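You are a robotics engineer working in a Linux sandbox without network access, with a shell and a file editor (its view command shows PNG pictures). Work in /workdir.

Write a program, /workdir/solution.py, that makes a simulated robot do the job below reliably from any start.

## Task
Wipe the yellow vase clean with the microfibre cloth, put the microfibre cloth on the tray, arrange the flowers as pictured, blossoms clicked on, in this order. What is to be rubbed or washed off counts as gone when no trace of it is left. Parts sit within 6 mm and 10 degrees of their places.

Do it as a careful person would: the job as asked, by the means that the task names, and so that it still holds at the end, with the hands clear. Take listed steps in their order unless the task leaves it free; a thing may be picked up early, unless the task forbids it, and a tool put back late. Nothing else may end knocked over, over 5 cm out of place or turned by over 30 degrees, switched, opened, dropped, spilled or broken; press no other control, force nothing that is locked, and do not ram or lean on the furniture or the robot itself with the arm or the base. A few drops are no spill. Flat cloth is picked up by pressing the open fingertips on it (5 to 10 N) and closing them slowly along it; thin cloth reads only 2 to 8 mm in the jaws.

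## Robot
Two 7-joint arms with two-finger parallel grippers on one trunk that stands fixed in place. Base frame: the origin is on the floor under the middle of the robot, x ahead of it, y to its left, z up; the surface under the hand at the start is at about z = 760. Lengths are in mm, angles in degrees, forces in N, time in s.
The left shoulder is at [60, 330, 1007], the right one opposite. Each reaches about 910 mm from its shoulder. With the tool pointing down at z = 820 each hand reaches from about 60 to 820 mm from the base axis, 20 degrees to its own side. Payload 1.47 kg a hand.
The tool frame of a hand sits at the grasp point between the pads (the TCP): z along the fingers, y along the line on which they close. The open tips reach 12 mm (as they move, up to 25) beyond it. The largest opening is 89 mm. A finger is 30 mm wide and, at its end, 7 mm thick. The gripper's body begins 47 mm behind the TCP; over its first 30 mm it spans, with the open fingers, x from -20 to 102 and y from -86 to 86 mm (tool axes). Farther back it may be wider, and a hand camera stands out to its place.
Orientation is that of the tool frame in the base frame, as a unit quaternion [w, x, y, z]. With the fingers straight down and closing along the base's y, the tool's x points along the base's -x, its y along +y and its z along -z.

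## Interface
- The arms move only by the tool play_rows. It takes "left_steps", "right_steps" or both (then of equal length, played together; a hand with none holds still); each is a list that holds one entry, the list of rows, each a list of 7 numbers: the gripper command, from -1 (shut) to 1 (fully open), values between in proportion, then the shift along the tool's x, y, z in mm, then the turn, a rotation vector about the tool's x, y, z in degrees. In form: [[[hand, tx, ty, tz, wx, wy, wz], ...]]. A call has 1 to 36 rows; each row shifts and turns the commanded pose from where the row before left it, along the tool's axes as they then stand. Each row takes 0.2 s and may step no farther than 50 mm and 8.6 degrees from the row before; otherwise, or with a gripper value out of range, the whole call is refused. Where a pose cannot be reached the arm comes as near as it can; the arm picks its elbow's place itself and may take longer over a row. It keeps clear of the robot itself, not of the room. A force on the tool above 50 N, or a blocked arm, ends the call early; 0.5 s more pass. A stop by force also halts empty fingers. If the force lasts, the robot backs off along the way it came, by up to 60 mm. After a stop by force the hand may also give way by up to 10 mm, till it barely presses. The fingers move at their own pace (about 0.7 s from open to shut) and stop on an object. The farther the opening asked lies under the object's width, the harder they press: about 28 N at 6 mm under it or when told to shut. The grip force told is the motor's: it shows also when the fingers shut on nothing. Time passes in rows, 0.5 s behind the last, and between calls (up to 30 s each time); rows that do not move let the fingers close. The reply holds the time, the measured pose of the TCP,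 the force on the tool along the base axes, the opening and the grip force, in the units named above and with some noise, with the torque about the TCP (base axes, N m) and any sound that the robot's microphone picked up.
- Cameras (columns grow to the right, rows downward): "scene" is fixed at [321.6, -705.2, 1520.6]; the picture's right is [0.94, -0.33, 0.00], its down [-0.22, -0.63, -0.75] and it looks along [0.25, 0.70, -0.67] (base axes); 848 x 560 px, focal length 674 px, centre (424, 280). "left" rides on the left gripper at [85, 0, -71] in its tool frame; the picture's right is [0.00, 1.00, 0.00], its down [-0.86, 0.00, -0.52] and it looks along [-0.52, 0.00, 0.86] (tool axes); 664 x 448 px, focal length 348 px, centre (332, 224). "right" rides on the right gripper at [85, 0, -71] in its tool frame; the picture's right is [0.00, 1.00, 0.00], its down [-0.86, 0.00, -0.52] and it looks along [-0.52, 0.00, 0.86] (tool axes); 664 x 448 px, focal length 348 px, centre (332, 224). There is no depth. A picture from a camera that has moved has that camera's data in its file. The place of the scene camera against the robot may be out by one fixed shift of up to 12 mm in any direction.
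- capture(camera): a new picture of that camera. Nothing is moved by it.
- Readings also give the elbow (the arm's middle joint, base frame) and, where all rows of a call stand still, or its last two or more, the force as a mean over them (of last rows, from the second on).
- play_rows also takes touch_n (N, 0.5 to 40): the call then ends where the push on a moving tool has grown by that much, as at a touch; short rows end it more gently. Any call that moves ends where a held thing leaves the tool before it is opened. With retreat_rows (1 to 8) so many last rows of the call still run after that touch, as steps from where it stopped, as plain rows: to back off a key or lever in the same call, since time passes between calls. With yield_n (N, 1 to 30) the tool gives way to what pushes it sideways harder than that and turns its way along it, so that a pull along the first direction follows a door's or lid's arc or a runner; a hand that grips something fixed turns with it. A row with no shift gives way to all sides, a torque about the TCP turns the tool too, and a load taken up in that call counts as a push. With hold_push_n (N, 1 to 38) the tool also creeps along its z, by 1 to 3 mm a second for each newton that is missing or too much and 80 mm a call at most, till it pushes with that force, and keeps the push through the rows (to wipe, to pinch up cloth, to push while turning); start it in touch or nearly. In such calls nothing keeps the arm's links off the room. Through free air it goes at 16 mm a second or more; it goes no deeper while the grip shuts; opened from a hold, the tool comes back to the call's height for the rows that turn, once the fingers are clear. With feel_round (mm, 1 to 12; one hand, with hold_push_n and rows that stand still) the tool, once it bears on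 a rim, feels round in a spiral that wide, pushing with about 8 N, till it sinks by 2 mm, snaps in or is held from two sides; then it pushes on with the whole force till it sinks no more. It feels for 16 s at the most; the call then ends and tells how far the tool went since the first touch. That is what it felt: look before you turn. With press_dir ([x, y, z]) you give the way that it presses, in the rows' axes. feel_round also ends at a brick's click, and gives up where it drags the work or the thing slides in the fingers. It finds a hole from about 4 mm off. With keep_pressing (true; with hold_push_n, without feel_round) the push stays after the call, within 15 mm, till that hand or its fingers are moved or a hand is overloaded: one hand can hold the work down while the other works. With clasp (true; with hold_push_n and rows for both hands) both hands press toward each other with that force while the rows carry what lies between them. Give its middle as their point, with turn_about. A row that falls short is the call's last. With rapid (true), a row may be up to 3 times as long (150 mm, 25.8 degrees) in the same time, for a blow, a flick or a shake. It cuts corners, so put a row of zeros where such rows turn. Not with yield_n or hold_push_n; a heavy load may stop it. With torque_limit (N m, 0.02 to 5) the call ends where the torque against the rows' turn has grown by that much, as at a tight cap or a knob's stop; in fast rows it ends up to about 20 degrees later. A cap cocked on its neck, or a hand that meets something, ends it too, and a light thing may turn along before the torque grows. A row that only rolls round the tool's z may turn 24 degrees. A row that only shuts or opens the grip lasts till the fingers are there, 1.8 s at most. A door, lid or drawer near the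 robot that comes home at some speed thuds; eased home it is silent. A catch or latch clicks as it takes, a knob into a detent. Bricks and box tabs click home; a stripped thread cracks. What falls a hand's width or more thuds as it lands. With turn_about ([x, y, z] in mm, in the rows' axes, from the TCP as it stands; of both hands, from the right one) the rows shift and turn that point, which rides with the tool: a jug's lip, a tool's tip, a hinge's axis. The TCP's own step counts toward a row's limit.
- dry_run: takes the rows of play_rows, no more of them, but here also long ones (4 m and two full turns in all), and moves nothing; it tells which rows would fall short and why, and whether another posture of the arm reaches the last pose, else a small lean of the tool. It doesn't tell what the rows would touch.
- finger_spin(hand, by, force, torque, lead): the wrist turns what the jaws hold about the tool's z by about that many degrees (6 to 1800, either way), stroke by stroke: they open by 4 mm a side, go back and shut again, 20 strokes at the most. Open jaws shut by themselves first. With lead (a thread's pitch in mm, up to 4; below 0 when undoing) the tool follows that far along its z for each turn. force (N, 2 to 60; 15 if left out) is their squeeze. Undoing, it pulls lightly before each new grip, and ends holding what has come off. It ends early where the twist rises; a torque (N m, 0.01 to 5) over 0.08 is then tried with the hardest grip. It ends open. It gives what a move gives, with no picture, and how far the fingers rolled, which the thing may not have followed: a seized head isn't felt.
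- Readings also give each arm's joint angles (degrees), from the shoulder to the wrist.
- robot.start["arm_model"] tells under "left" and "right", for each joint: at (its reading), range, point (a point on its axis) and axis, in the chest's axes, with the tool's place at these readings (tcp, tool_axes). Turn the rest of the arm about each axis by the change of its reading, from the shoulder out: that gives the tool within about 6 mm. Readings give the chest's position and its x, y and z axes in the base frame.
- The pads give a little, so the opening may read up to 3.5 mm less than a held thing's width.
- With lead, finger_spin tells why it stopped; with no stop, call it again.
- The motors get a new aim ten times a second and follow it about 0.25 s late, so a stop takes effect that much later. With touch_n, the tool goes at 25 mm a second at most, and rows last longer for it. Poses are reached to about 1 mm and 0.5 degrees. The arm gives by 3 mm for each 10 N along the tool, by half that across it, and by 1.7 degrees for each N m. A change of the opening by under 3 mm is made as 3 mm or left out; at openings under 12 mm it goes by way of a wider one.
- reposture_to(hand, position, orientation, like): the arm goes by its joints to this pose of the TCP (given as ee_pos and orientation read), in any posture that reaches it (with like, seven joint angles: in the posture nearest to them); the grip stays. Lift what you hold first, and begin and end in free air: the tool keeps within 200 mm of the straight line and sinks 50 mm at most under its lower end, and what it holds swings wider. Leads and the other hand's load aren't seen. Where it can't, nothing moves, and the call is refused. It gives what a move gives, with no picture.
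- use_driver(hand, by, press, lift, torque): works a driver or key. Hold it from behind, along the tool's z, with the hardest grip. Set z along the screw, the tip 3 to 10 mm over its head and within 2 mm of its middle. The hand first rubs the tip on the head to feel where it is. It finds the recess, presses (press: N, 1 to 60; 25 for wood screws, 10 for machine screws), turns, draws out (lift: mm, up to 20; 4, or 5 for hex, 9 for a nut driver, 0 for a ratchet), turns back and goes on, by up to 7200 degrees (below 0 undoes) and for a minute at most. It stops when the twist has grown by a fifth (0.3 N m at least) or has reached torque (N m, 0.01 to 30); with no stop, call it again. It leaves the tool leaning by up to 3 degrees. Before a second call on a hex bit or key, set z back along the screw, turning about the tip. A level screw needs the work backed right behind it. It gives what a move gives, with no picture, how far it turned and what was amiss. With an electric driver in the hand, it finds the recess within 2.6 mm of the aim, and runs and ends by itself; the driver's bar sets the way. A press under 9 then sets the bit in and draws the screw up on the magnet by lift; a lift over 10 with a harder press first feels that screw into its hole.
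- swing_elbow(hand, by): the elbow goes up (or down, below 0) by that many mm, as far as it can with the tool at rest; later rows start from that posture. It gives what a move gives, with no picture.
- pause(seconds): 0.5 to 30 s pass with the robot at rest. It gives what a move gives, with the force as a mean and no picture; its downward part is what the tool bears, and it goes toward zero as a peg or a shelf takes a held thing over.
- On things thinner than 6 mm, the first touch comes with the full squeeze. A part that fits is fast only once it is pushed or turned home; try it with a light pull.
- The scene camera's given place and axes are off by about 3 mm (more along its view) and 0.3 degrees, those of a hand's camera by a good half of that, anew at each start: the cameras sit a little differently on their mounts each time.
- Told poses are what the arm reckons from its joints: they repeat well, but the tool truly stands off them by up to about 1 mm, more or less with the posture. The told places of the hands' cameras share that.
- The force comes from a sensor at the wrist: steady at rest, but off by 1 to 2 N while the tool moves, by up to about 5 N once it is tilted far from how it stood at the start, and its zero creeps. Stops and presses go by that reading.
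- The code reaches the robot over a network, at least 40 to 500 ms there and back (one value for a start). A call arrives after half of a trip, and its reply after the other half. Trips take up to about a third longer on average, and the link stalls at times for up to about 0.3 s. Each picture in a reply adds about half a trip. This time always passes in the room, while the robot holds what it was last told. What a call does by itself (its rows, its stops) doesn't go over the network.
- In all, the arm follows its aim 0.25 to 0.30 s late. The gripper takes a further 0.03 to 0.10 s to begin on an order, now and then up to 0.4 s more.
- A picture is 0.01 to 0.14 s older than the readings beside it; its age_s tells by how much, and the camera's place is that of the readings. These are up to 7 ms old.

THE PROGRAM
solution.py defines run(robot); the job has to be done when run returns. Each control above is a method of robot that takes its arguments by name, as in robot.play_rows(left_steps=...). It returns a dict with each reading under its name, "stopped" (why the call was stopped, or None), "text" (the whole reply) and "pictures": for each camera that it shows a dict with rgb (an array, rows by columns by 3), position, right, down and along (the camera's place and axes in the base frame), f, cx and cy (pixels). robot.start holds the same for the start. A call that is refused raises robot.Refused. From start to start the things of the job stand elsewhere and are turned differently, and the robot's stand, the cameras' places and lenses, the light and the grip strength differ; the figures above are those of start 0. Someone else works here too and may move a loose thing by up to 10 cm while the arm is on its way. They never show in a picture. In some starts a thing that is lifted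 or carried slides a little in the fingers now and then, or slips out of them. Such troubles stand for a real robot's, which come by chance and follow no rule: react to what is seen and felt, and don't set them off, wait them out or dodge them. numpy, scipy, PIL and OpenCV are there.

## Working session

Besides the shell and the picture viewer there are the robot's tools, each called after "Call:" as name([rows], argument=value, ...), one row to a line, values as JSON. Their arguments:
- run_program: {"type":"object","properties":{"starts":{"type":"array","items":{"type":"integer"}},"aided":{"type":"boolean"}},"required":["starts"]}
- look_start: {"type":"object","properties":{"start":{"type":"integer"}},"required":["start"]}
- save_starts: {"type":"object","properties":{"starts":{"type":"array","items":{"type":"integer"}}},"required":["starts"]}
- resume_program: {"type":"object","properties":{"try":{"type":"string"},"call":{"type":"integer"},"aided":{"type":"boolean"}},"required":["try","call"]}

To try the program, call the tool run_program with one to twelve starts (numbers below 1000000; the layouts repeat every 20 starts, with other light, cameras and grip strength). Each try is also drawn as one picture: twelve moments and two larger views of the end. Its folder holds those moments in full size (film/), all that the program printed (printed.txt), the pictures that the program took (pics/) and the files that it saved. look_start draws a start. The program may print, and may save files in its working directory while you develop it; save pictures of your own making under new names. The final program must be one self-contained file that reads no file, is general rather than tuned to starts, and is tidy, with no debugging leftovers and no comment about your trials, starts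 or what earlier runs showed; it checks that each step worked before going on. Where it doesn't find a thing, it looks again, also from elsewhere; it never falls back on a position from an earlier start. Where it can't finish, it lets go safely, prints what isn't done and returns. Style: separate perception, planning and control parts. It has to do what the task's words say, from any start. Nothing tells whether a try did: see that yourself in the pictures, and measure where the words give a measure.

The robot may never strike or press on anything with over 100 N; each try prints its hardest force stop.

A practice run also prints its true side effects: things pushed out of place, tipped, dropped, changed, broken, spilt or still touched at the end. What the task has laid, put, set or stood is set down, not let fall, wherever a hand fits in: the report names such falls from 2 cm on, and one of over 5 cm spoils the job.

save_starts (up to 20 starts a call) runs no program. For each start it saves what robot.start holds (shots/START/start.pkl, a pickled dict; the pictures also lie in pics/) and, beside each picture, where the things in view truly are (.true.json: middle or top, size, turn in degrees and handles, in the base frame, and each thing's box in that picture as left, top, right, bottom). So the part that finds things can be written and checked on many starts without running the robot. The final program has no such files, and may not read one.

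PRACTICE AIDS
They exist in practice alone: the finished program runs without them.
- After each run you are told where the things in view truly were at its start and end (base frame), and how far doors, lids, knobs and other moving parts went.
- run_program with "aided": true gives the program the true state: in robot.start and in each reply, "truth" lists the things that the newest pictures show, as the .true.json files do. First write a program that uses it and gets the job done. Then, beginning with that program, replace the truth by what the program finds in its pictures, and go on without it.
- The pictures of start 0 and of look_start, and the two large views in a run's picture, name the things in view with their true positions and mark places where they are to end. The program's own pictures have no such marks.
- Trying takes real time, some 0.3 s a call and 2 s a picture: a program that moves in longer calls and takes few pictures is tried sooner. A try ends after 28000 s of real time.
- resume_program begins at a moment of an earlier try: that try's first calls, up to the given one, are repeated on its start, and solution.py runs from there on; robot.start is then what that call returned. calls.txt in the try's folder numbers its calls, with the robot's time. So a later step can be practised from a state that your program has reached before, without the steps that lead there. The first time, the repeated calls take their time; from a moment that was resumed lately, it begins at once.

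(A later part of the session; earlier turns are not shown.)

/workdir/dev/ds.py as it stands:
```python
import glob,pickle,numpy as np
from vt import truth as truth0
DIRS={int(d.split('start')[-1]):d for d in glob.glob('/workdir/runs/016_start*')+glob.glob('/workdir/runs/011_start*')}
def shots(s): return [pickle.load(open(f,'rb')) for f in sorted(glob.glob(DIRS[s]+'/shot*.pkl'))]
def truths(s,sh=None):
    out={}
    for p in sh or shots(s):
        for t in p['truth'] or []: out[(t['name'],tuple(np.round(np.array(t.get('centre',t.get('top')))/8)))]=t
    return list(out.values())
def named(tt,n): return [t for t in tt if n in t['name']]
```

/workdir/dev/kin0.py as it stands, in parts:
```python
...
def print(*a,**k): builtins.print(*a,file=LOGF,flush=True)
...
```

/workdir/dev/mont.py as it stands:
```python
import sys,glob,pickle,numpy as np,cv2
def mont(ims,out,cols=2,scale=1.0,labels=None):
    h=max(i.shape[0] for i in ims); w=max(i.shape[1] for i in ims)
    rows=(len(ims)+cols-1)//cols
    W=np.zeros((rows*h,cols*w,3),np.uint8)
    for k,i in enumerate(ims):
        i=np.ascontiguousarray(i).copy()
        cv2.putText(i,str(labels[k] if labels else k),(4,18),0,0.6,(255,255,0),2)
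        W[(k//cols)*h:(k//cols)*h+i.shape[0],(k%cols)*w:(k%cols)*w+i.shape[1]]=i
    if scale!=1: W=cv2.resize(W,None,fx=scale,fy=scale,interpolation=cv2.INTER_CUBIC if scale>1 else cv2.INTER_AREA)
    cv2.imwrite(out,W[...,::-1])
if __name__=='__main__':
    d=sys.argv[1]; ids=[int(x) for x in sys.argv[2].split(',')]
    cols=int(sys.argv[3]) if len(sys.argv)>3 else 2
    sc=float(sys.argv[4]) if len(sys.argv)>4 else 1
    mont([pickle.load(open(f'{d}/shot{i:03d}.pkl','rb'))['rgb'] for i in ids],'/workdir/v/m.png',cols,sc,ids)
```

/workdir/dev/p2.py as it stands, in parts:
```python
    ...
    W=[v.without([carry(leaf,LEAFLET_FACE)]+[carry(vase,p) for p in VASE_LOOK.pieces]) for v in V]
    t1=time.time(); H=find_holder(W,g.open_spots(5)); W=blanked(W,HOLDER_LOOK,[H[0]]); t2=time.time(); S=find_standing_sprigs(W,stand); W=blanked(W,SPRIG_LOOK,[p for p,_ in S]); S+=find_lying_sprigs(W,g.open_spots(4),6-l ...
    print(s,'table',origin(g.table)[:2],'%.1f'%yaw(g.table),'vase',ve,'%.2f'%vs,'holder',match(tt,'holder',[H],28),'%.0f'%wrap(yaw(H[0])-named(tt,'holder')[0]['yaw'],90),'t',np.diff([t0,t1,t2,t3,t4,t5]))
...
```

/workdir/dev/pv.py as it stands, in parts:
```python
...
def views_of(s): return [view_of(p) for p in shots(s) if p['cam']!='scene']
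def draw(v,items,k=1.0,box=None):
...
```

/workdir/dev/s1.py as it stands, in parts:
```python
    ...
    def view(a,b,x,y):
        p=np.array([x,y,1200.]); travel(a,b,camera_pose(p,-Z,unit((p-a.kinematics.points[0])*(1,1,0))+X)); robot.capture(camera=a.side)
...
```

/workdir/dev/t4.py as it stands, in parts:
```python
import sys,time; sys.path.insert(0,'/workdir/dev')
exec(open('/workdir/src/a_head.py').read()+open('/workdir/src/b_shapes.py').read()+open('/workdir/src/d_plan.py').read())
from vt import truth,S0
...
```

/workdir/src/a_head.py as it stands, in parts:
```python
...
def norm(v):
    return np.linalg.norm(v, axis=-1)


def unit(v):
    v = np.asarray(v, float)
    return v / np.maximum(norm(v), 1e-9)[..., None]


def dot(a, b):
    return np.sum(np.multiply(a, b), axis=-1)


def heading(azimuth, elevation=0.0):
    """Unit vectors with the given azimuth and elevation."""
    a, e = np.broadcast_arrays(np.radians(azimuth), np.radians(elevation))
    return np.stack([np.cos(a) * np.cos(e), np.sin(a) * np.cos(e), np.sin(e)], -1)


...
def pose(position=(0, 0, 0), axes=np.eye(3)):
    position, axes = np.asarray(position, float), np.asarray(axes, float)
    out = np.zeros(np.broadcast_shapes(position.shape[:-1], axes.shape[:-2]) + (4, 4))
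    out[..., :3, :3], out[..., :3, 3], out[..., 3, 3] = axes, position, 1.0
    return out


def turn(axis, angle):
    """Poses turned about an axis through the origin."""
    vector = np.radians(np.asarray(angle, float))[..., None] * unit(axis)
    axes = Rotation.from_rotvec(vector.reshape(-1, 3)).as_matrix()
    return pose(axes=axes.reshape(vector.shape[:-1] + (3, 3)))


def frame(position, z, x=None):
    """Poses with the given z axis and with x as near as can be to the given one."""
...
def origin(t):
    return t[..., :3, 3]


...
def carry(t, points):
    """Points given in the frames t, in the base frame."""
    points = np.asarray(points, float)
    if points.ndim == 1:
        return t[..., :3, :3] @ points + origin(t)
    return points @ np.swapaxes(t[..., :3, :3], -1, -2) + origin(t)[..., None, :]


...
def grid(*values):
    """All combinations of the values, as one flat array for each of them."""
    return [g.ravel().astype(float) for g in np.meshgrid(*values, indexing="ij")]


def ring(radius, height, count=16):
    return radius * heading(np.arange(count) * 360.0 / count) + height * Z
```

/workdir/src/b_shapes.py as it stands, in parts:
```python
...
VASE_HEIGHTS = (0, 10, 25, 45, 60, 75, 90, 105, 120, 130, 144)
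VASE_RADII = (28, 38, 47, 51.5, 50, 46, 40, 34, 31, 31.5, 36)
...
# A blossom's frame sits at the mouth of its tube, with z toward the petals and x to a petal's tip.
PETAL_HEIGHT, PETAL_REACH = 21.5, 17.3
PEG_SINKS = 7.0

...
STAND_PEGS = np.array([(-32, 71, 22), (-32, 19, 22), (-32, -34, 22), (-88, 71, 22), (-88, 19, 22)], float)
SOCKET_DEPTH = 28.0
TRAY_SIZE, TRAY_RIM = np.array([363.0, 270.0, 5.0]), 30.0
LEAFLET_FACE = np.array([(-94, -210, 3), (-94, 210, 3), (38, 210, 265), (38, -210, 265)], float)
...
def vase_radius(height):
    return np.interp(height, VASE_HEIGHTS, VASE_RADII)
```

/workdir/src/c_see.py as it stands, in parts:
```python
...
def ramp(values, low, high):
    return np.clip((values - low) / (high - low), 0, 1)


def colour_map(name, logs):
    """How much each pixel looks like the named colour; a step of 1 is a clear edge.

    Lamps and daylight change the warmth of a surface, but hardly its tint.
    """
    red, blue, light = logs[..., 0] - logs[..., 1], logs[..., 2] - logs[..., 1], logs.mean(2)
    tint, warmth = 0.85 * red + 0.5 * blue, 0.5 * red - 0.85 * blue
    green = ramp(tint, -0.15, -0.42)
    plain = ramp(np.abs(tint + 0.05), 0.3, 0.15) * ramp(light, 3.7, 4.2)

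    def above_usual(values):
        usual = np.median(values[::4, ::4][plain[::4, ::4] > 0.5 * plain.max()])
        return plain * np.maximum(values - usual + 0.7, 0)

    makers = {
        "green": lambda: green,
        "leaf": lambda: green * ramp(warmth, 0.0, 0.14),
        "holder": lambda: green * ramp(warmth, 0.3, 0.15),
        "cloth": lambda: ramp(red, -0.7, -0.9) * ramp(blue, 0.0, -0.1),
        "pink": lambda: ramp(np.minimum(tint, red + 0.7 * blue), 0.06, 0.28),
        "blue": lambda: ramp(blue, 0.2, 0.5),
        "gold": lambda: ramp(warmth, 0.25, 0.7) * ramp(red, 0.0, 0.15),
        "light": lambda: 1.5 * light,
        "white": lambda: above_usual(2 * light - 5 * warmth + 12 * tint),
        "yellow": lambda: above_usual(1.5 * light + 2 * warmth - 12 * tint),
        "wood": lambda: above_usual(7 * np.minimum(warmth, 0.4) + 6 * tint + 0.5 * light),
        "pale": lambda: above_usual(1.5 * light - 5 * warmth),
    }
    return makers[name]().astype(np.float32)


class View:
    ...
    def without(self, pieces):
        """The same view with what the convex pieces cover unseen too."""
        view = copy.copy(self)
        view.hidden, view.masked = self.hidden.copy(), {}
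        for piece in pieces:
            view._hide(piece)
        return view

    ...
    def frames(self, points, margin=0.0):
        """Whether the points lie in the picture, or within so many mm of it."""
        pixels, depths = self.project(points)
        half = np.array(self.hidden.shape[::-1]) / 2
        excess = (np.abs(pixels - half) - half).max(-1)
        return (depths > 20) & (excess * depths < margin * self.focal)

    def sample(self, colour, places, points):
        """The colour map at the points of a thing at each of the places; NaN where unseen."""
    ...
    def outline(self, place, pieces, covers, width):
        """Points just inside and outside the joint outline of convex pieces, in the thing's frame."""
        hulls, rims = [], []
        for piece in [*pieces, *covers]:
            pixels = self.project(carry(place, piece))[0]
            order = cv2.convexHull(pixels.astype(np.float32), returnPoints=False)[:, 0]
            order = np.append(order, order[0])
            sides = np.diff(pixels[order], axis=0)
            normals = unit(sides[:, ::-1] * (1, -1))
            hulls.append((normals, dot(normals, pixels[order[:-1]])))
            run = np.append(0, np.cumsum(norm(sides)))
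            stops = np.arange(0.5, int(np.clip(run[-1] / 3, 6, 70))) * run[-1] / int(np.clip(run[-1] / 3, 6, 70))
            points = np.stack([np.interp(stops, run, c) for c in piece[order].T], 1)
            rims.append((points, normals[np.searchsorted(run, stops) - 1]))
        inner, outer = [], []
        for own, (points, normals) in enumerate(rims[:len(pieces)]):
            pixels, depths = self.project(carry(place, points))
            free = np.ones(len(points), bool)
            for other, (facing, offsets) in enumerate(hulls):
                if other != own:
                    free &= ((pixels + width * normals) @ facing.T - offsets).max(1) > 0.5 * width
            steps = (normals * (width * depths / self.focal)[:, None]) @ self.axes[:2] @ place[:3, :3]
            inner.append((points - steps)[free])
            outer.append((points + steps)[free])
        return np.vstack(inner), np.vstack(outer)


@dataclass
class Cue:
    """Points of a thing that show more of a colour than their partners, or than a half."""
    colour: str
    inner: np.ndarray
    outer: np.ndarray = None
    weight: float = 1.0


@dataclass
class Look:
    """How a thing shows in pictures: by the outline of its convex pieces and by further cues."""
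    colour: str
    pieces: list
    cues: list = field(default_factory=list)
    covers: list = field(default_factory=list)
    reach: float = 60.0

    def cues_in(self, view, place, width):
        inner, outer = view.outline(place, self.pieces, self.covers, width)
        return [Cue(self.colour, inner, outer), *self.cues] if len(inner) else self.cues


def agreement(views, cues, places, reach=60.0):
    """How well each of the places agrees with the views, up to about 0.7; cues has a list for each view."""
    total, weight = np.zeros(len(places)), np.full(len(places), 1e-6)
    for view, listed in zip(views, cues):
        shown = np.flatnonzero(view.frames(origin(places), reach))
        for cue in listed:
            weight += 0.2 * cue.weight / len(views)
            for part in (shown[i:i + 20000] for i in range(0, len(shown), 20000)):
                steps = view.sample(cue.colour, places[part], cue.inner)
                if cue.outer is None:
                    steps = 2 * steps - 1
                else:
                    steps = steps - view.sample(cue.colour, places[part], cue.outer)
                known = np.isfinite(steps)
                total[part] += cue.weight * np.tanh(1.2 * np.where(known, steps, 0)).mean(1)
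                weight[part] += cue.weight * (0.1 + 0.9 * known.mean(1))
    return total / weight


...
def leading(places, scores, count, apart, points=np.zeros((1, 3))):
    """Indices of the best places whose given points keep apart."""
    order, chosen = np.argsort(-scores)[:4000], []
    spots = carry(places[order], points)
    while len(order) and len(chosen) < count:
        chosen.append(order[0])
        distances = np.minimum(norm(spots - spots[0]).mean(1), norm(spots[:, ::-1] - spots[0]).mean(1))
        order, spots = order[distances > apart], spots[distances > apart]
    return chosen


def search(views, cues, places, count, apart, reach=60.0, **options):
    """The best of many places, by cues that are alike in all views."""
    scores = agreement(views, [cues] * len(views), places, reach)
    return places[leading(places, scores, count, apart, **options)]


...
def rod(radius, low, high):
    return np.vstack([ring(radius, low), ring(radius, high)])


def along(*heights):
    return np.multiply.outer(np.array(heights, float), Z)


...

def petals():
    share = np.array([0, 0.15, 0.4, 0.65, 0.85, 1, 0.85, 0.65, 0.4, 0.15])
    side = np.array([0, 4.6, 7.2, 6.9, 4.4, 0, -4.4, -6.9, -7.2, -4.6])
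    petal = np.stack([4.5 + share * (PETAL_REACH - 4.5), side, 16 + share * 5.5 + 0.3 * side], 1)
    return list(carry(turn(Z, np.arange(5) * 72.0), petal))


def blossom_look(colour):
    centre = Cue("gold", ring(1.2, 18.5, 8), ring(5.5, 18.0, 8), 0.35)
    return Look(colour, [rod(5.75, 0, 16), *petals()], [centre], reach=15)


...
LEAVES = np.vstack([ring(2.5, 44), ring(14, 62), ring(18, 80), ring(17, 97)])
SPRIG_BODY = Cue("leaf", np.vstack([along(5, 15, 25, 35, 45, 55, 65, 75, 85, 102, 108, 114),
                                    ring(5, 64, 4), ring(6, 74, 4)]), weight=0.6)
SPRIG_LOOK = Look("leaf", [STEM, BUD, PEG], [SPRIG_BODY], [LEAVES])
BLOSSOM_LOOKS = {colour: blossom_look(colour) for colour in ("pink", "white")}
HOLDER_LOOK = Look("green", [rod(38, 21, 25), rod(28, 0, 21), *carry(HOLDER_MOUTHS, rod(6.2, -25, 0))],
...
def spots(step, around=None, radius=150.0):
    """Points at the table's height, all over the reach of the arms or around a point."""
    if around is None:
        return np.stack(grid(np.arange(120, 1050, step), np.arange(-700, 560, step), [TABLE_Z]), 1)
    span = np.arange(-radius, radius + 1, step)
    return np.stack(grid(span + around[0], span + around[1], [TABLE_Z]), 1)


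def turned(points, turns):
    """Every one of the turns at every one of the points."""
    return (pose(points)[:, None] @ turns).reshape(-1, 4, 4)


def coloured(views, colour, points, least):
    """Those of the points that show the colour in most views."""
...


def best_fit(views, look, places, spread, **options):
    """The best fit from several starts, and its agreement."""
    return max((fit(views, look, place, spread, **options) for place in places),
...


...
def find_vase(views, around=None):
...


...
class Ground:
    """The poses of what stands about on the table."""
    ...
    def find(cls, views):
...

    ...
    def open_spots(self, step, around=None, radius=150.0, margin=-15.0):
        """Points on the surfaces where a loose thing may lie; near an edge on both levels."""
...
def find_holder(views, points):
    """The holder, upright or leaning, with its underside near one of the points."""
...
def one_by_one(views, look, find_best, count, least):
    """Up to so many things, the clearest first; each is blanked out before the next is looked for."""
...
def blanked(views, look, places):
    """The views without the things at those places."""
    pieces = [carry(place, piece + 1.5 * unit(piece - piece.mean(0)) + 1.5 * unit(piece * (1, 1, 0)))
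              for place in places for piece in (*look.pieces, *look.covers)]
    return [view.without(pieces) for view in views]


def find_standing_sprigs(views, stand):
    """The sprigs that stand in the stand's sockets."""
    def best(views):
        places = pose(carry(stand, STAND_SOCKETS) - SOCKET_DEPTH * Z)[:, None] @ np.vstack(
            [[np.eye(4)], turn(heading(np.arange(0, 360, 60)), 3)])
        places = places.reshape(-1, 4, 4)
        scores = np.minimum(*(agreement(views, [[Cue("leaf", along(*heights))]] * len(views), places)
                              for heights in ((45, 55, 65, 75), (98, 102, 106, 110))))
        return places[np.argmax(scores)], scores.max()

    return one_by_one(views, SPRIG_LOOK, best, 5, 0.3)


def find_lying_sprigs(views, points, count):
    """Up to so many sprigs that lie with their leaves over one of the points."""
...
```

View /workdir/v/m.png

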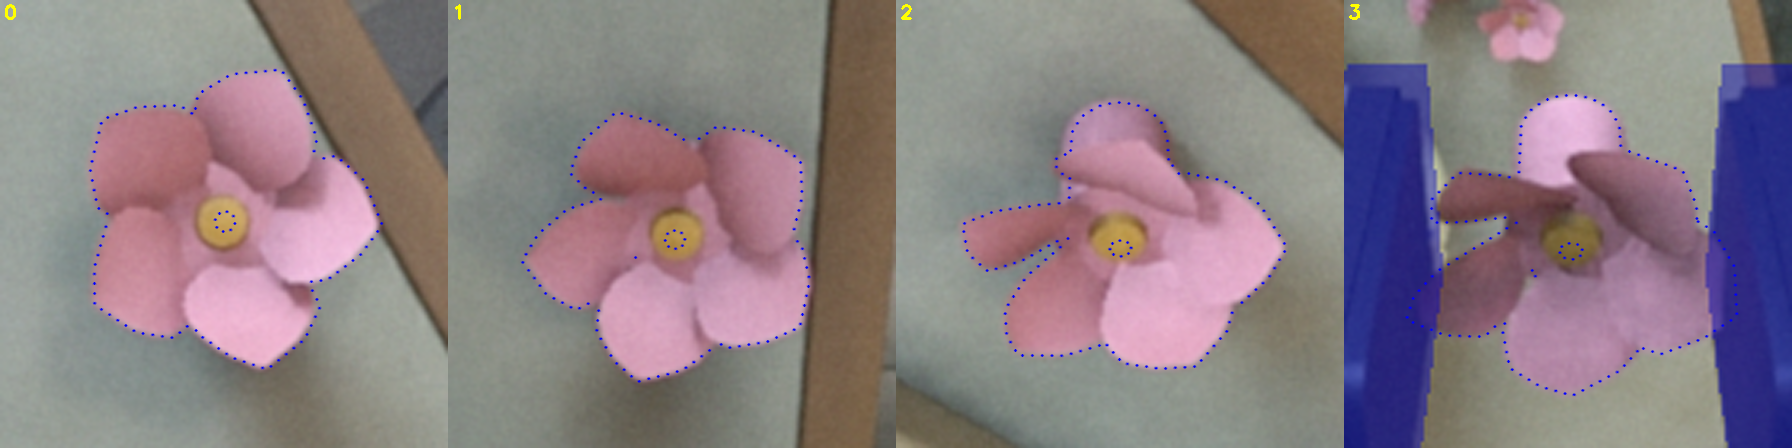

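```bash
cd /workdir/src; python3 - <<'E'
s=open('b_shapes.py').read()
s=s.replace('''PETAL_HEIGHT, PETAL_REACH = 21.5, 17.3
''','''PETAL = np.array([(4.6, 0, 17), (6.1, 4.4, 16), (9.1, 7.5, 17.3), (12.8, 7.9, 20), (16.1, 5, 21.4), (18.1, 0, 22.8),
                  (15.8, -3.8, 23.5), (12, -6.8, 24), (7.5, -7.3, 22.5), (5.1, -4.6, 18)])
PETAL_HEIGHT = 22.0
''').replace('SOCKET_DEPTH = 28.0\n','')
open('b_shapes.py','w').write(s)
s=open('c_see.py').read()
s=s.replace("ramp(tint, -0.15, -0.42)","ramp(tint, -0.14, -0.5)")
s=s.replace('''    outer: np.ndarray = None
    weight: float = 1.0
''','''    outer: np.ndarray = None
    weight: float = 1.0
    either_way: bool = False
''')
s=s.replace('''    reach: float = 60.0

    def cues_in(self, view, place, width):
        inner, outer = view.outline(place, self.pieces, self.covers, width)
        return [Cue(self.colour, inner, outer), *self.cues] if len(inner) else self.cues
''','''    reach: float = 60.0
    edge: float = 0.0  # how much any step in brightness along the outline counts

    def cues_in(self, view, place, width):
        inner, outer = view.outline(place, self.pieces, self.covers, width)
        cues = [Cue(self.colour, inner, outer), Cue("shade", inner, outer, self.edge, True)]
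        return [cue for cue in cues + self.cues if cue.weight and len(cue.inner)]
''')
s=s.replace('''                known = np.isfinite(steps)
''','''                if cue.either_way:
                    steps = np.abs(steps) - 0.1
                known = np.isfinite(steps)
''')
s=s.replace('''        "light": lambda: 1.5 * light,
''','''        "light": lambda: 1.5 * light,
        "shade": lambda: 3.5 * light,
''')
a=s.index('def petals'); b=s.index('STEM = ')
s=s[:a]+'''def blossom_look(colour, edge):
    centre = Cue("gold", ring(1.2, 17.7, 8), ring(5.5, 17.7, 8), 0.35)
    return Look(colour, [TUBE, *carry(turn(Z, np.arange(5) * 72.0), PETAL)], [centre], reach=15, edge=edge)


TUBE = rod(6, 0, 17)
'''+s[b:]
s=s.replace('{colour: blossom_look(colour) for colour in ("pink", "white")}','{"pink": blossom_look("pink", 0.0), "white": blossom_look("white", 0.6)}')
a=s.index('def find_standing_sprigs')
s=s[:a]+'''def find_sprigs(views, points, count):
    """Up to so many sprigs that stand or lie with their leaves over one of the points."""
    line = along(5, 15, 25, 35, 104, 112)
    cues = [SPRIG_BODY, Cue("leaf", np.vstack([line, line]), np.vstack([line + 10 * Y, line - 10 * Y]))]
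    places = []
    for height, elevation, step in ((14, 10, 10), (20, -19, 10), (64, 85, 60)):
        ways = frame(np.zeros(3), heading(np.arange(0, 360, step), elevation)) @ pose(-65 * Z)
        places.append(turned(coloured(views, "leaf", points + height * Z, 0.0), ways))
    places = np.vstack(places)
    places = places[np.argsort(-agreement(views, [cues] * len(views), places))[:4000]]

    def best(views):
        starts = search(views, cues, places, 4, 8, points=along(0, 60, 118))
        return best_fit(views, SPRIG_LOOK, starts, (5, 3, 4, 5, 7, 0), pivot=60)

    return one_by_one(views, SPRIG_LOOK, best, count, 0.22)


def find_blossoms(views, colour, points, count):
    """Up to so many blossoms of that colour that stand or lie at one of the points."""
    look = BLOSSOM_LOOKS[colour]
    upright = turn(Z, np.arange(0, 72, 12))
    tipped = frame(10.5 * Z, heading(np.arange(0, 360, 15), 21), Z) @ pose(-14 * Z)
    blob = [Cue(colour, np.vstack([ring(5, 14, 8), ring(10, 18, 8)]), ring(25, 12)),
            Cue("gold", ring(1.2, 16, 8), ring(6.5, 16, 8), 0.5)]
    shape = [Cue(colour, np.vstack([ring(3, 3, 6), ring(3, 9, 6)]), np.vstack([ring(13, 3, 6), ring(9, -7, 6)])),
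             Cue(colour, ring(13.5, 21.5, 15), ring(21, 24, 15)), *look.cues]
    places = pose(coloured(views, colour, points + 15 * Z, 0.1) - 15 * Z)

    def best(views):
        found = []
        for middle in origin(search(views, blob, places, 2 if colour == "pink" else 5, 15, 0.0)):
            near = points[norm(points - middle) < 13]
            for ways, tries, spread in ((upright, 1, (2.5, 2.5, 2, 3, 3, 14)), (tipped, 2, (2, 3, 3, 8, 4, 16))):
                starts = search(views, shape, turned(near, ways), tries, 7, 0.0, points=along(0, 22))
                found.append(best_fit(views, look, starts, spread, pivot=15))
        return max(found, key=lambda pair: pair[1], default=(None, 0.0))

    return one_by_one(views, look, best, count, 0.2)
'''
s=s.replace('''        distances = np.minimum(norm(spots - spots[0]).mean(1), norm(spots[:, ::-1] - spots[0]).mean(1))
''','''        distances = norm(spots - spots[0]).mean(1)
''')
s=s.replace("piece + 1.5 * unit(piece - piece.mean(0)) + 1.5 * unit(piece * (1, 1, 0))","piece + 2 * unit(piece - piece.mean(0)) + 2 * unit(piece * (1, 1, 0))")
open('c_see.py','w').write(s)
s=open('../dev/p2.py').read()
s=s.replace("S=find_standing_sprigs(W,stand); W=blanked(W,SPRIG_LOOK,[p for p,_ in S]); S+=find_lying_sprigs(W,g.open_spots(4),6-len(S))","S=find_sprigs(W,g.open_spots(4),6)")
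open('../dev/p2.py','w').write(s)
E
cd ../dev; (python3 p2.py 1 2 3 20 24 25 26 > /tmp/a.txt &  python3 p2.py 29 30 31 32 33 34 35 39 > /tmp/b.txt; wait); cat /tmp/a.txt /tmp/b.txt | cut -c1-170
```

```text
1 table [ 337.2 -455.9] 0.0 vase [-1.3 -2.2] 0.36 holder 0.52/1,3/0 -0 t [4.1 0.8 1.8 2.9 3.2]
   S 0.50/3,3/0 0.56/2,4/2 0.44/2,3/0 0.28/15,11/46!! 0.43/2,5/0
   P 0.50/2,2/0 0.55/2,2/0 0.46/1,4/0 0.39/2,2/1   W 0.57/0,4/0 0.22/197,-14/69!!
2 table [ 194. -409.] 0.5 vase [-1.4 -1.7] 0.36 holder 0.58/1,-1/1 0 t [2.4 0.6 2.3 2.8 2.4]
   S 0.53/2,2/0 0.54/1,-4/0 0.55/3,0/0 0.53/1,0/1 0.43/1,-4/0
   P 0.60/2,0/0 0.49/4,1/1 0.46/2,-0/0 0.40/4,-1/0   W 0.52/1,1/-1 0.22/568,6/0!!
3 table [ 291. -606.] 0.5 vase [-1.6  0.1] 0.35 holder 0.70/1,1/1 1 t [2.2 0.6 1.8 2.4 2.8]
   S 0.60/1,0/0 0.65/3,-1/-1 0.54/1,-0/2 0.51/1,1/1 0.50/2,-0/0
   P 0.56/0,-0/0 0.54/2,1/2 0.39/2,-0/1 0.39/2,-1/-1   W 0.59/3,1/-4 0.26/374,3/62!!
20 table [ 334. -503.] 0.0 vase [-1.4  1.4] 0.35 holder 0.66/2,-2/0 -0 t [2.6 0.6 2.1 2.3 2.6]
   S 0.58/2,-2/0 0.57/3,-4/0 0.58/2,-1/-2 0.51/4,-1/-1 0.65/4,-2/0
   P 0.60/4,-2/0 0.49/2,-3/0 0.58/4,-5/1 0.47/1,3/0 0.21/7,-0/1   W 0.55/4,-2/0 0.22/465,1/0!!
24 table [ 185. -600.] 0.0 vase [ 0.1 -1. ] 0.39 holder 0.65/1,-3/1 -0 t [2.9 0.3 1.4 2.6 1.7]
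   S 0.48/1,-1/-1 0.45/4,1/2 0.50/3,-2/-1 0.49/2,-8/4 0.50/3,-0/-2
   P 0.60/1,-3/0 0.49/2,-1/0 0.46/0,-1/1 0.41/2,1/1   W 0.60/2,3/1 0.27/825,0/0!!
25 table [ 194. -408.] 0.0 vase [-4.1 -1.9] 0.40 holder 0.52/1,0/1 1 t [3.1 0.8 2.8 3.  2.8]
   S 0.55/3,-3/0 0.51/1,1/0 0.34/2,-5/-2 0.32/2,3/1 0.22/4,4/0
   P 0.43/2,-0/0 0.44/3,0/0 0.43/2,-1/0 0.42/2,-0/0   W 0.53/3,0/0 0.34/348,-14/71!!
26 table [ 288. -554.] 0.0 vase [ 0.1 -0.3] 0.38 holder 0.53/1,2/-1 -2 t [2.9 0.7 1.6 2.5 2.8]
   S 0.67/2,0/1 0.66/4,-3/0 0.55/3,2/0 0.53/2,-1/0 0.45/2,-1/0
   P 0.50/4,-1/1 0.56/5,-2/0 0.52/4,1/1 0.49/1,1/0   W 0.55/5,-1/0 0.27/446,-2/67!!
29 table [ 182. -457.] 0.0 vase [ 0.  -1.4] 0.35 holder 0.43/4,-2/5 -2 t [3.5 0.5 1.9 2.3 1.4]
   S 0.63/4,-2/0 0.46/5,2/0 0.47/3,1/-2 0.32/4,6/32 0.33/5,-1/2
   P 0.38/5,-2/1 0.37/6,-2/0 0.35/4,-1/0 0.32/5,-1/0   W 0.26/927,1/0!! 0.24/606,7/1!!
30 table [ 191. -454.] 0.0 vase [-1.4 -2.3] 0.38 holder 0.56/1,1/0 0 t [2.7 0.6 3.  2.5 1.6]
   S 0.65/1,7/0 0.63/1,5/-1 0.59/2,4/0 0.55/5,-2/0 0.36/2,0/0
   P 0.58/3,4/0 0.54/2,2/0 0.51/2,2/0 0.42/3,-1/0   W 0.58/3,5/1 0.26/401,6/0!!
31 table [ 338. -406.] 0.0 vase [-2.  -3.2] 0.40 holder 0.65/1,2/0 1 t [2.2 0.6 2.3 2.9 2.5]
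   S 0.64/4,1/0 0.58/3,3/0 0.57/2,3/0 0.49/2,4/0 0.39/7,1/3
   P 0.61/2,1/0 0.55/1,2/0 0.53/4,1/1 0.47/3,1/1   W 0.61/3,2/0 0.26/283,-3/68!!
32 table [ 331. -608.] -0.5 vase [-0.9  2.7] 0.31 holder 0.69/2,4/1 -0 t [2.7 0.7 2.2 2.6 2.6]
   S 0.65/1,2/0 0.62/4,3/0 0.57/1,-0/-1 0.66/3,1/0 0.58/0,0/-1
   P 0.71/4,2/0 0.64/1,1/0 0.63/1,2/0 0.22/5,-2/-1 0.20/10,-2/0   W 0.70/2,2/0 0.25/599,4/68!!
33 table [ 285. -505.] 0.0 vase [-2.7 -2. ] 0.33 holder 0.60/1,2/0 -1 t [2.4 0.7 2.7 2.4 3. ]
   S 0.62/2,3/0 0.63/3,2/0 0.55/1,3/0 0.65/2,1/0 0.52/1,0/-2
   P 0.61/1,1/0 0.60/1,1/0 0.55/2,1/1 0.53/1,1/0   W 0.69/3,2/0 0.28/500,5/69!!
34 table [ 191. -503.] 0.0 vase [-0.3 -3.5] 0.45 holder 0.52/1,-1/2 1 t [3.1 0.6 1.9 2.5 1.8]
   S 0.54/2,3/-1 0.48/3,2/1 0.43/2,5/0 0.39/1,3/0 0.39/2,5/2
   P 0.45/3,1/0 0.44/1,0/0 0.53/1,3/1 0.41/3,0/0   W 0.62/1,2/0 0.30/552,4/71!!
35 table [ 182. -599.] -0.5 vase [ 1.6 -0.9] 0.36 holder 0.59/2,1/3 0 t [2.7 0.6 1.8 1.7 1.8]
   S 0.64/2,1/0 0.57/1,3/-1 0.55/1,3/0 0.53/1,3/-1 0.47/5,47/-71!! 0.24/5,-2/-1
   P 0.63/2,1/0 0.62/2,0/0 0.48/3,2/1 0.47/2,2/1   W 0.68/2,1/1 0.30/695,-2/68!!
39 table [ 191. -408.] 0.0 vase [-1.4 -5.6] 0.46 holder 0.58/2,4/0 -0 t [2.8 0.9 1.9 2.4 1.7]
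   S 0.63/2,2/0 0.60/3,2/-1 0.55/0,3/0 0.48/4,7/1 0.59/2,3/0
   P 0.59/4,2/1 0.54/1,3/0 0.51/1,3/1 0.51/2,0/1   W 0.70/4,3/0 0.26/435,-7/0!!
```

```bash
cd /workdir/dev; cat > p4.py <<'E'
from pv import *
ims=[]
for s,k in ((35,4),(1,3),(29,3),(25,4),(25,3)):
    V=views_of(s); tt=truths(s); g=Ground.find(V); vase=find_vase(V)[0]
    W=[v.without([carry(g.leaflet,LEAFLET_FACE)]+[carry(vase,p) for p in VASE_LOOK.pieces]) for v in V]
    H=find_holder(W,g.open_spots(5)); W=blanked(W,HOLDER_LOOK,[H[0]]); S=find_sprigs(W,g.open_spots(4),5)
    P,sc=S[k]; c=carry(P,59*Z); vs=[v for v in W if v.frames(c,10)]; print(s,c,sc,len(vs))
    ims+=[draw(v,[(SPRIG_LOOK,P)],2.2,(c,72)) for v in (vs*6)[:6]]
mont(ims,'/workdir/v/m.png',6)
E
python3 p4.py
```

```text
35 [ 292.9036684  -314.72403143  831.64767222] 0.46548247122923264 2
1 [ 643.63527865 -136.90664607  798.50442984] 0.2799435292880163 4
29 [266.05707954  74.91184225 778.81948192] 0.31659117011826066 5
25 [520.90110858 -70.36032027 834.8826177 ] 0.22265250243399887 8
25 [645.40591014 -55.65128246 774.54315081] 0.31800242041488036 5
```

View /workdir/v/m.png

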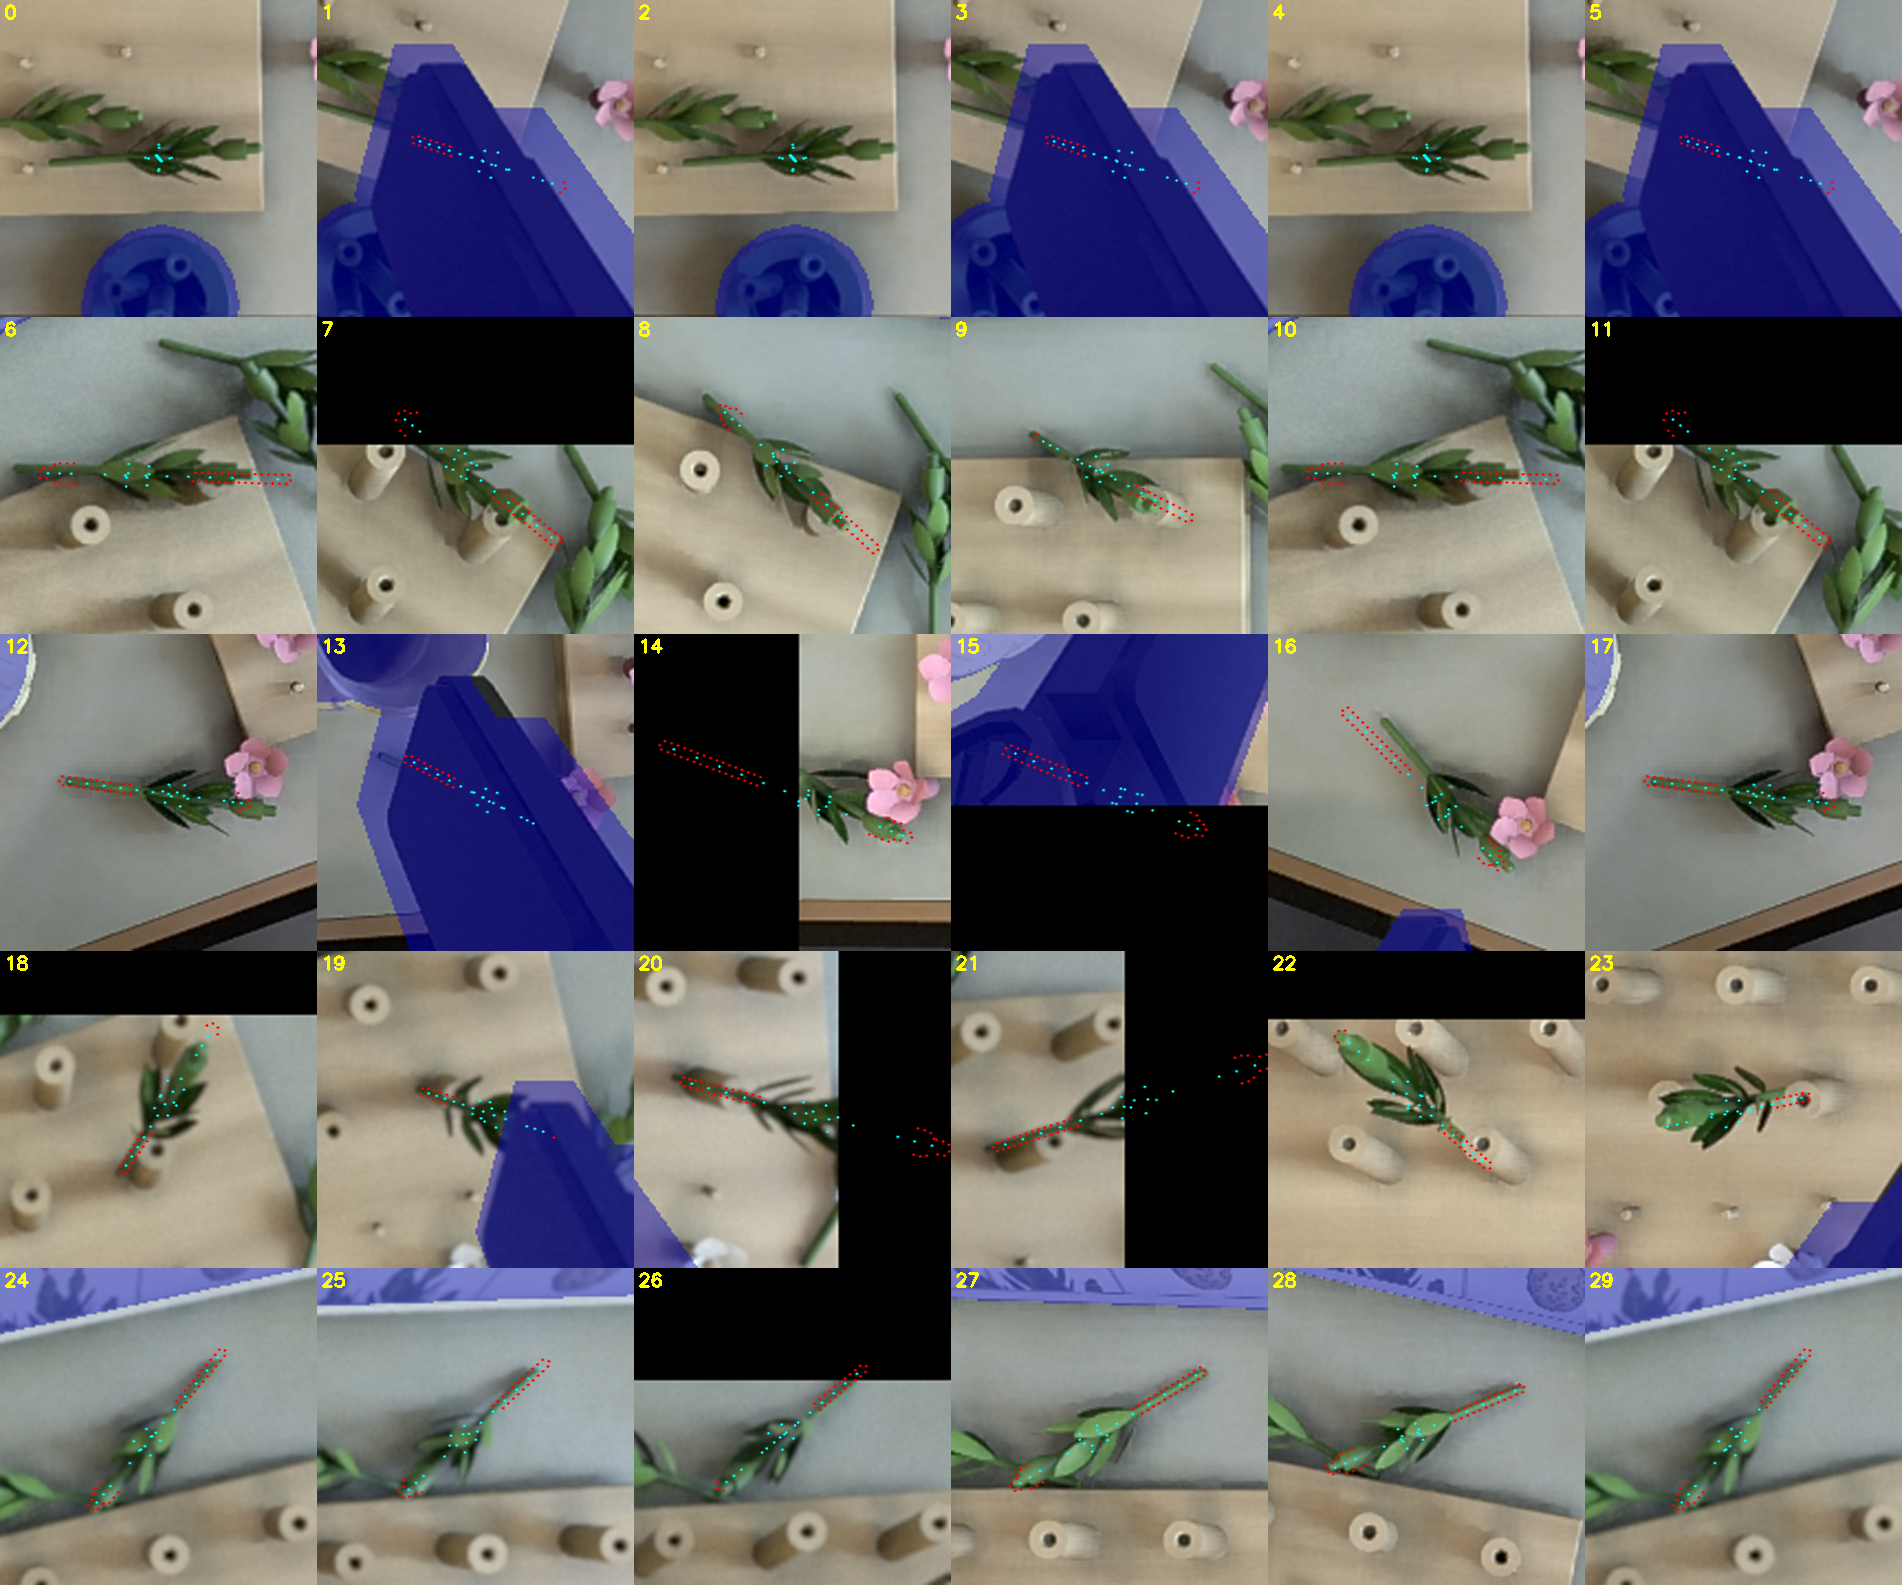

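```bash
cd /workdir/src; python3 - <<'E'
s=open('c_see.py').read()
a=s.index('def find_sprigs'); b=s.index('def find_blossoms')
s=s[:a]+'''def find_sprigs(views, points, count):
    """Up to so many sprigs that stand or lie with their leaves over one of the points."""
    line = along(5, 15, 25, 35, 104, 112)
    cues = [SPRIG_BODY, Cue("green", np.vstack([line, line]), np.vstack([line + 10 * Y, line - 10 * Y]))]
    kinds = []
    for height, elevation, step in ((14, 8, 10), (28, 22, 10), (20, -19, 10), (64, 85, 60)):
        ways = frame(np.zeros(3), heading(np.arange(0, 360, step), elevation)) @ pose(-65 * Z)
        places = turned(coloured(views, "green", points + height * Z, 0.0), ways)
        kinds.append(places[np.argsort(-agreement(views, [cues] * len(views), places))[:1500]])

    def best(views):
        starts = np.vstack([search(views, cues, places, 2, 15, points=along(0, 118)) for places in kinds])
        starts = search(views, cues, starts, 6, 5, points=along(0, 118))
        return best_fit(views, SPRIG_LOOK, starts, (5, 3, 4, 5, 7, 0), pivot=60)

    return one_by_one(views, SPRIG_LOOK, best, count, 0.2)


'''+s[b:]
s=s.replace('SPRIG_BODY = Cue("leaf"','SPRIG_BODY = Cue("green"').replace('SPRIG_LOOK = Look("leaf"','SPRIG_LOOK = Look("green"')
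s=s.replace('''        return [cue for cue in cues + self.cues if cue.weight and len(cue.inner)]
''','''        return [cue for cue in cues + self.cues if cue.weight]
''')
s=s.replace('''        return np.vstack(inner), np.vstack(outer)


@dataclass
class Cue''','''        return np.vstack([*inner, pieces[0][:1]]), np.vstack([*outer, pieces[0][:1]])


@dataclass
class Cue''')
s+='''

def find_mark(views, vase):
    """Azimuths and heights of the spots of the vase's wall that are marked, and a test for being seen."""
    azimuths, heights = grid(np.arange(0, 360, 1.5), np.arange(24, 126, 1.5))
    points = vase_radius(heights)[:, None] * heading(azimuths) + np.outer(heights, Z)
    slope = np.degrees(np.arctan((vase_radius(heights - 6) - vase_radius(heights + 6)) / 12))
    stain, best = np.zeros(len(points)), np.full(len(points), 0.25)
    for view in views:
        sight = view.position - carry(vase, points)
        at_rim = points + sight * ((VASE_HEIGHTS[-1] - heights) / sight[:, 2])[:, None]
        facing = dot(unit(sight), heading(azimuths, slope)) * (norm(at_rim[:, :2]) > VASE_RADII[-1] + 4)
        values = view.sample("stain", vase[None], points)[0]
        better = (facing > best) & np.isfinite(values)
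        stain[better], best[better] = values[better], facing[better]
    marked = stain > 0.5
    return azimuths[marked], heights[marked], best > 0.25
'''
s=s.replace('''        "gold":''','''        "stain": lambda: ramp(tint + 0.5 * blue - ndimage.median_filter(tint + 0.5 * blue, 15), 0.02, 0.2),
        "gold":''')
open('c_see.py','w').write(s)
E
cat > ../dev/p5.py <<'E'
from pv import *
ims=[]
for s in sorted(DIRS):
    V=views_of(s); tt=truths(s); vase=find_vase(V)[0]; t0=time.time(); az,h,seen=find_mark(V,vase)
    im=np.zeros((240,68,3),np.uint8); im[seen.reshape(240,68)]=90; im[(az/1.5).round().astype(int),((h-24)/1.5).round().astype(int)]=(255,255,0)
    ims.append(cv2.resize(im.transpose(1,0,2)[::-1].copy(),None,fx=2,fy=2,interpolation=0))
    m=np.median(az); k=np.abs(az-m)<30
    print(s,named(tt,'yellow')[0]['yaw'],len(az),k.sum(),'az',m,np.percentile(az[k],[2,98]),'h',np.percentile(h[k],[2,98]),'rel',m-360-named(tt,'yellow')[0]['yaw'],round(time.time()-t0,1))
mont(ims,'/workdir/v/m.png',4)
E
cd ../dev; python3 p5.py
```

```text
1 -95.0 192 192 az 169.5 [154.5 180. ] h [65.73 96.27] rel -95.5 6.1
2 -101.0 153 131 az 163.5 [148.5 169.5] h [64.5 89.1] rel -95.5 6.1
3 -78.0 198 198 az 186.0 [172.5 196.5] h [64.5 96. ] rel -96.0 6.0
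20 -90.0 267 262 az 178.5 [162. 192.] h [60.33 95.67] rel -91.5 6.1
24 -89.0 37 37 az 177.0 [172.5 180. ] h [76.08 90.  ] rel -94.0 6.1
25 -88.0 174 173 az 175.5 [160.5 190.5] h [69.   96.84] rel -96.5 6.1
26 -86.0 201 193 az 175.5 [161.76 186.  ] h [64.26 94.74] rel -98.5 6.1
29 -89.0 83 70 az 187.5 [179.07 194.43] h [76.5  96.93] rel -83.5 5.9
30 -87.0 167 167 az 175.5 [163.98 185.52] h [63.48 94.5 ] rel -97.5 6.0
31 -94.0 244 239 az 169.5 [153. 180.] h [64.5 96. ] rel -96.5 5.7
32 -86.0 214 197 az 183.0 [168.   192.12] h [61.5 93. ] rel -91.0 5.9
33 -93.0 176 176 az 169.5 [157.5 181.5] h [64.5 96. ] rel -97.5 5.9
34 -104.0 117 115 az 160.5 [147.   167.58] h [70.5  95.58] rel -95.5 6.0
35 -79.0 142 142 az 181.5 [169.5 190.5] h [64.5 88.5] rel -99.5 6.1
39 -103.0 64 60 az 156.75 [148.5 168. ] h [75. 87.] rel -100.25 5.9
```

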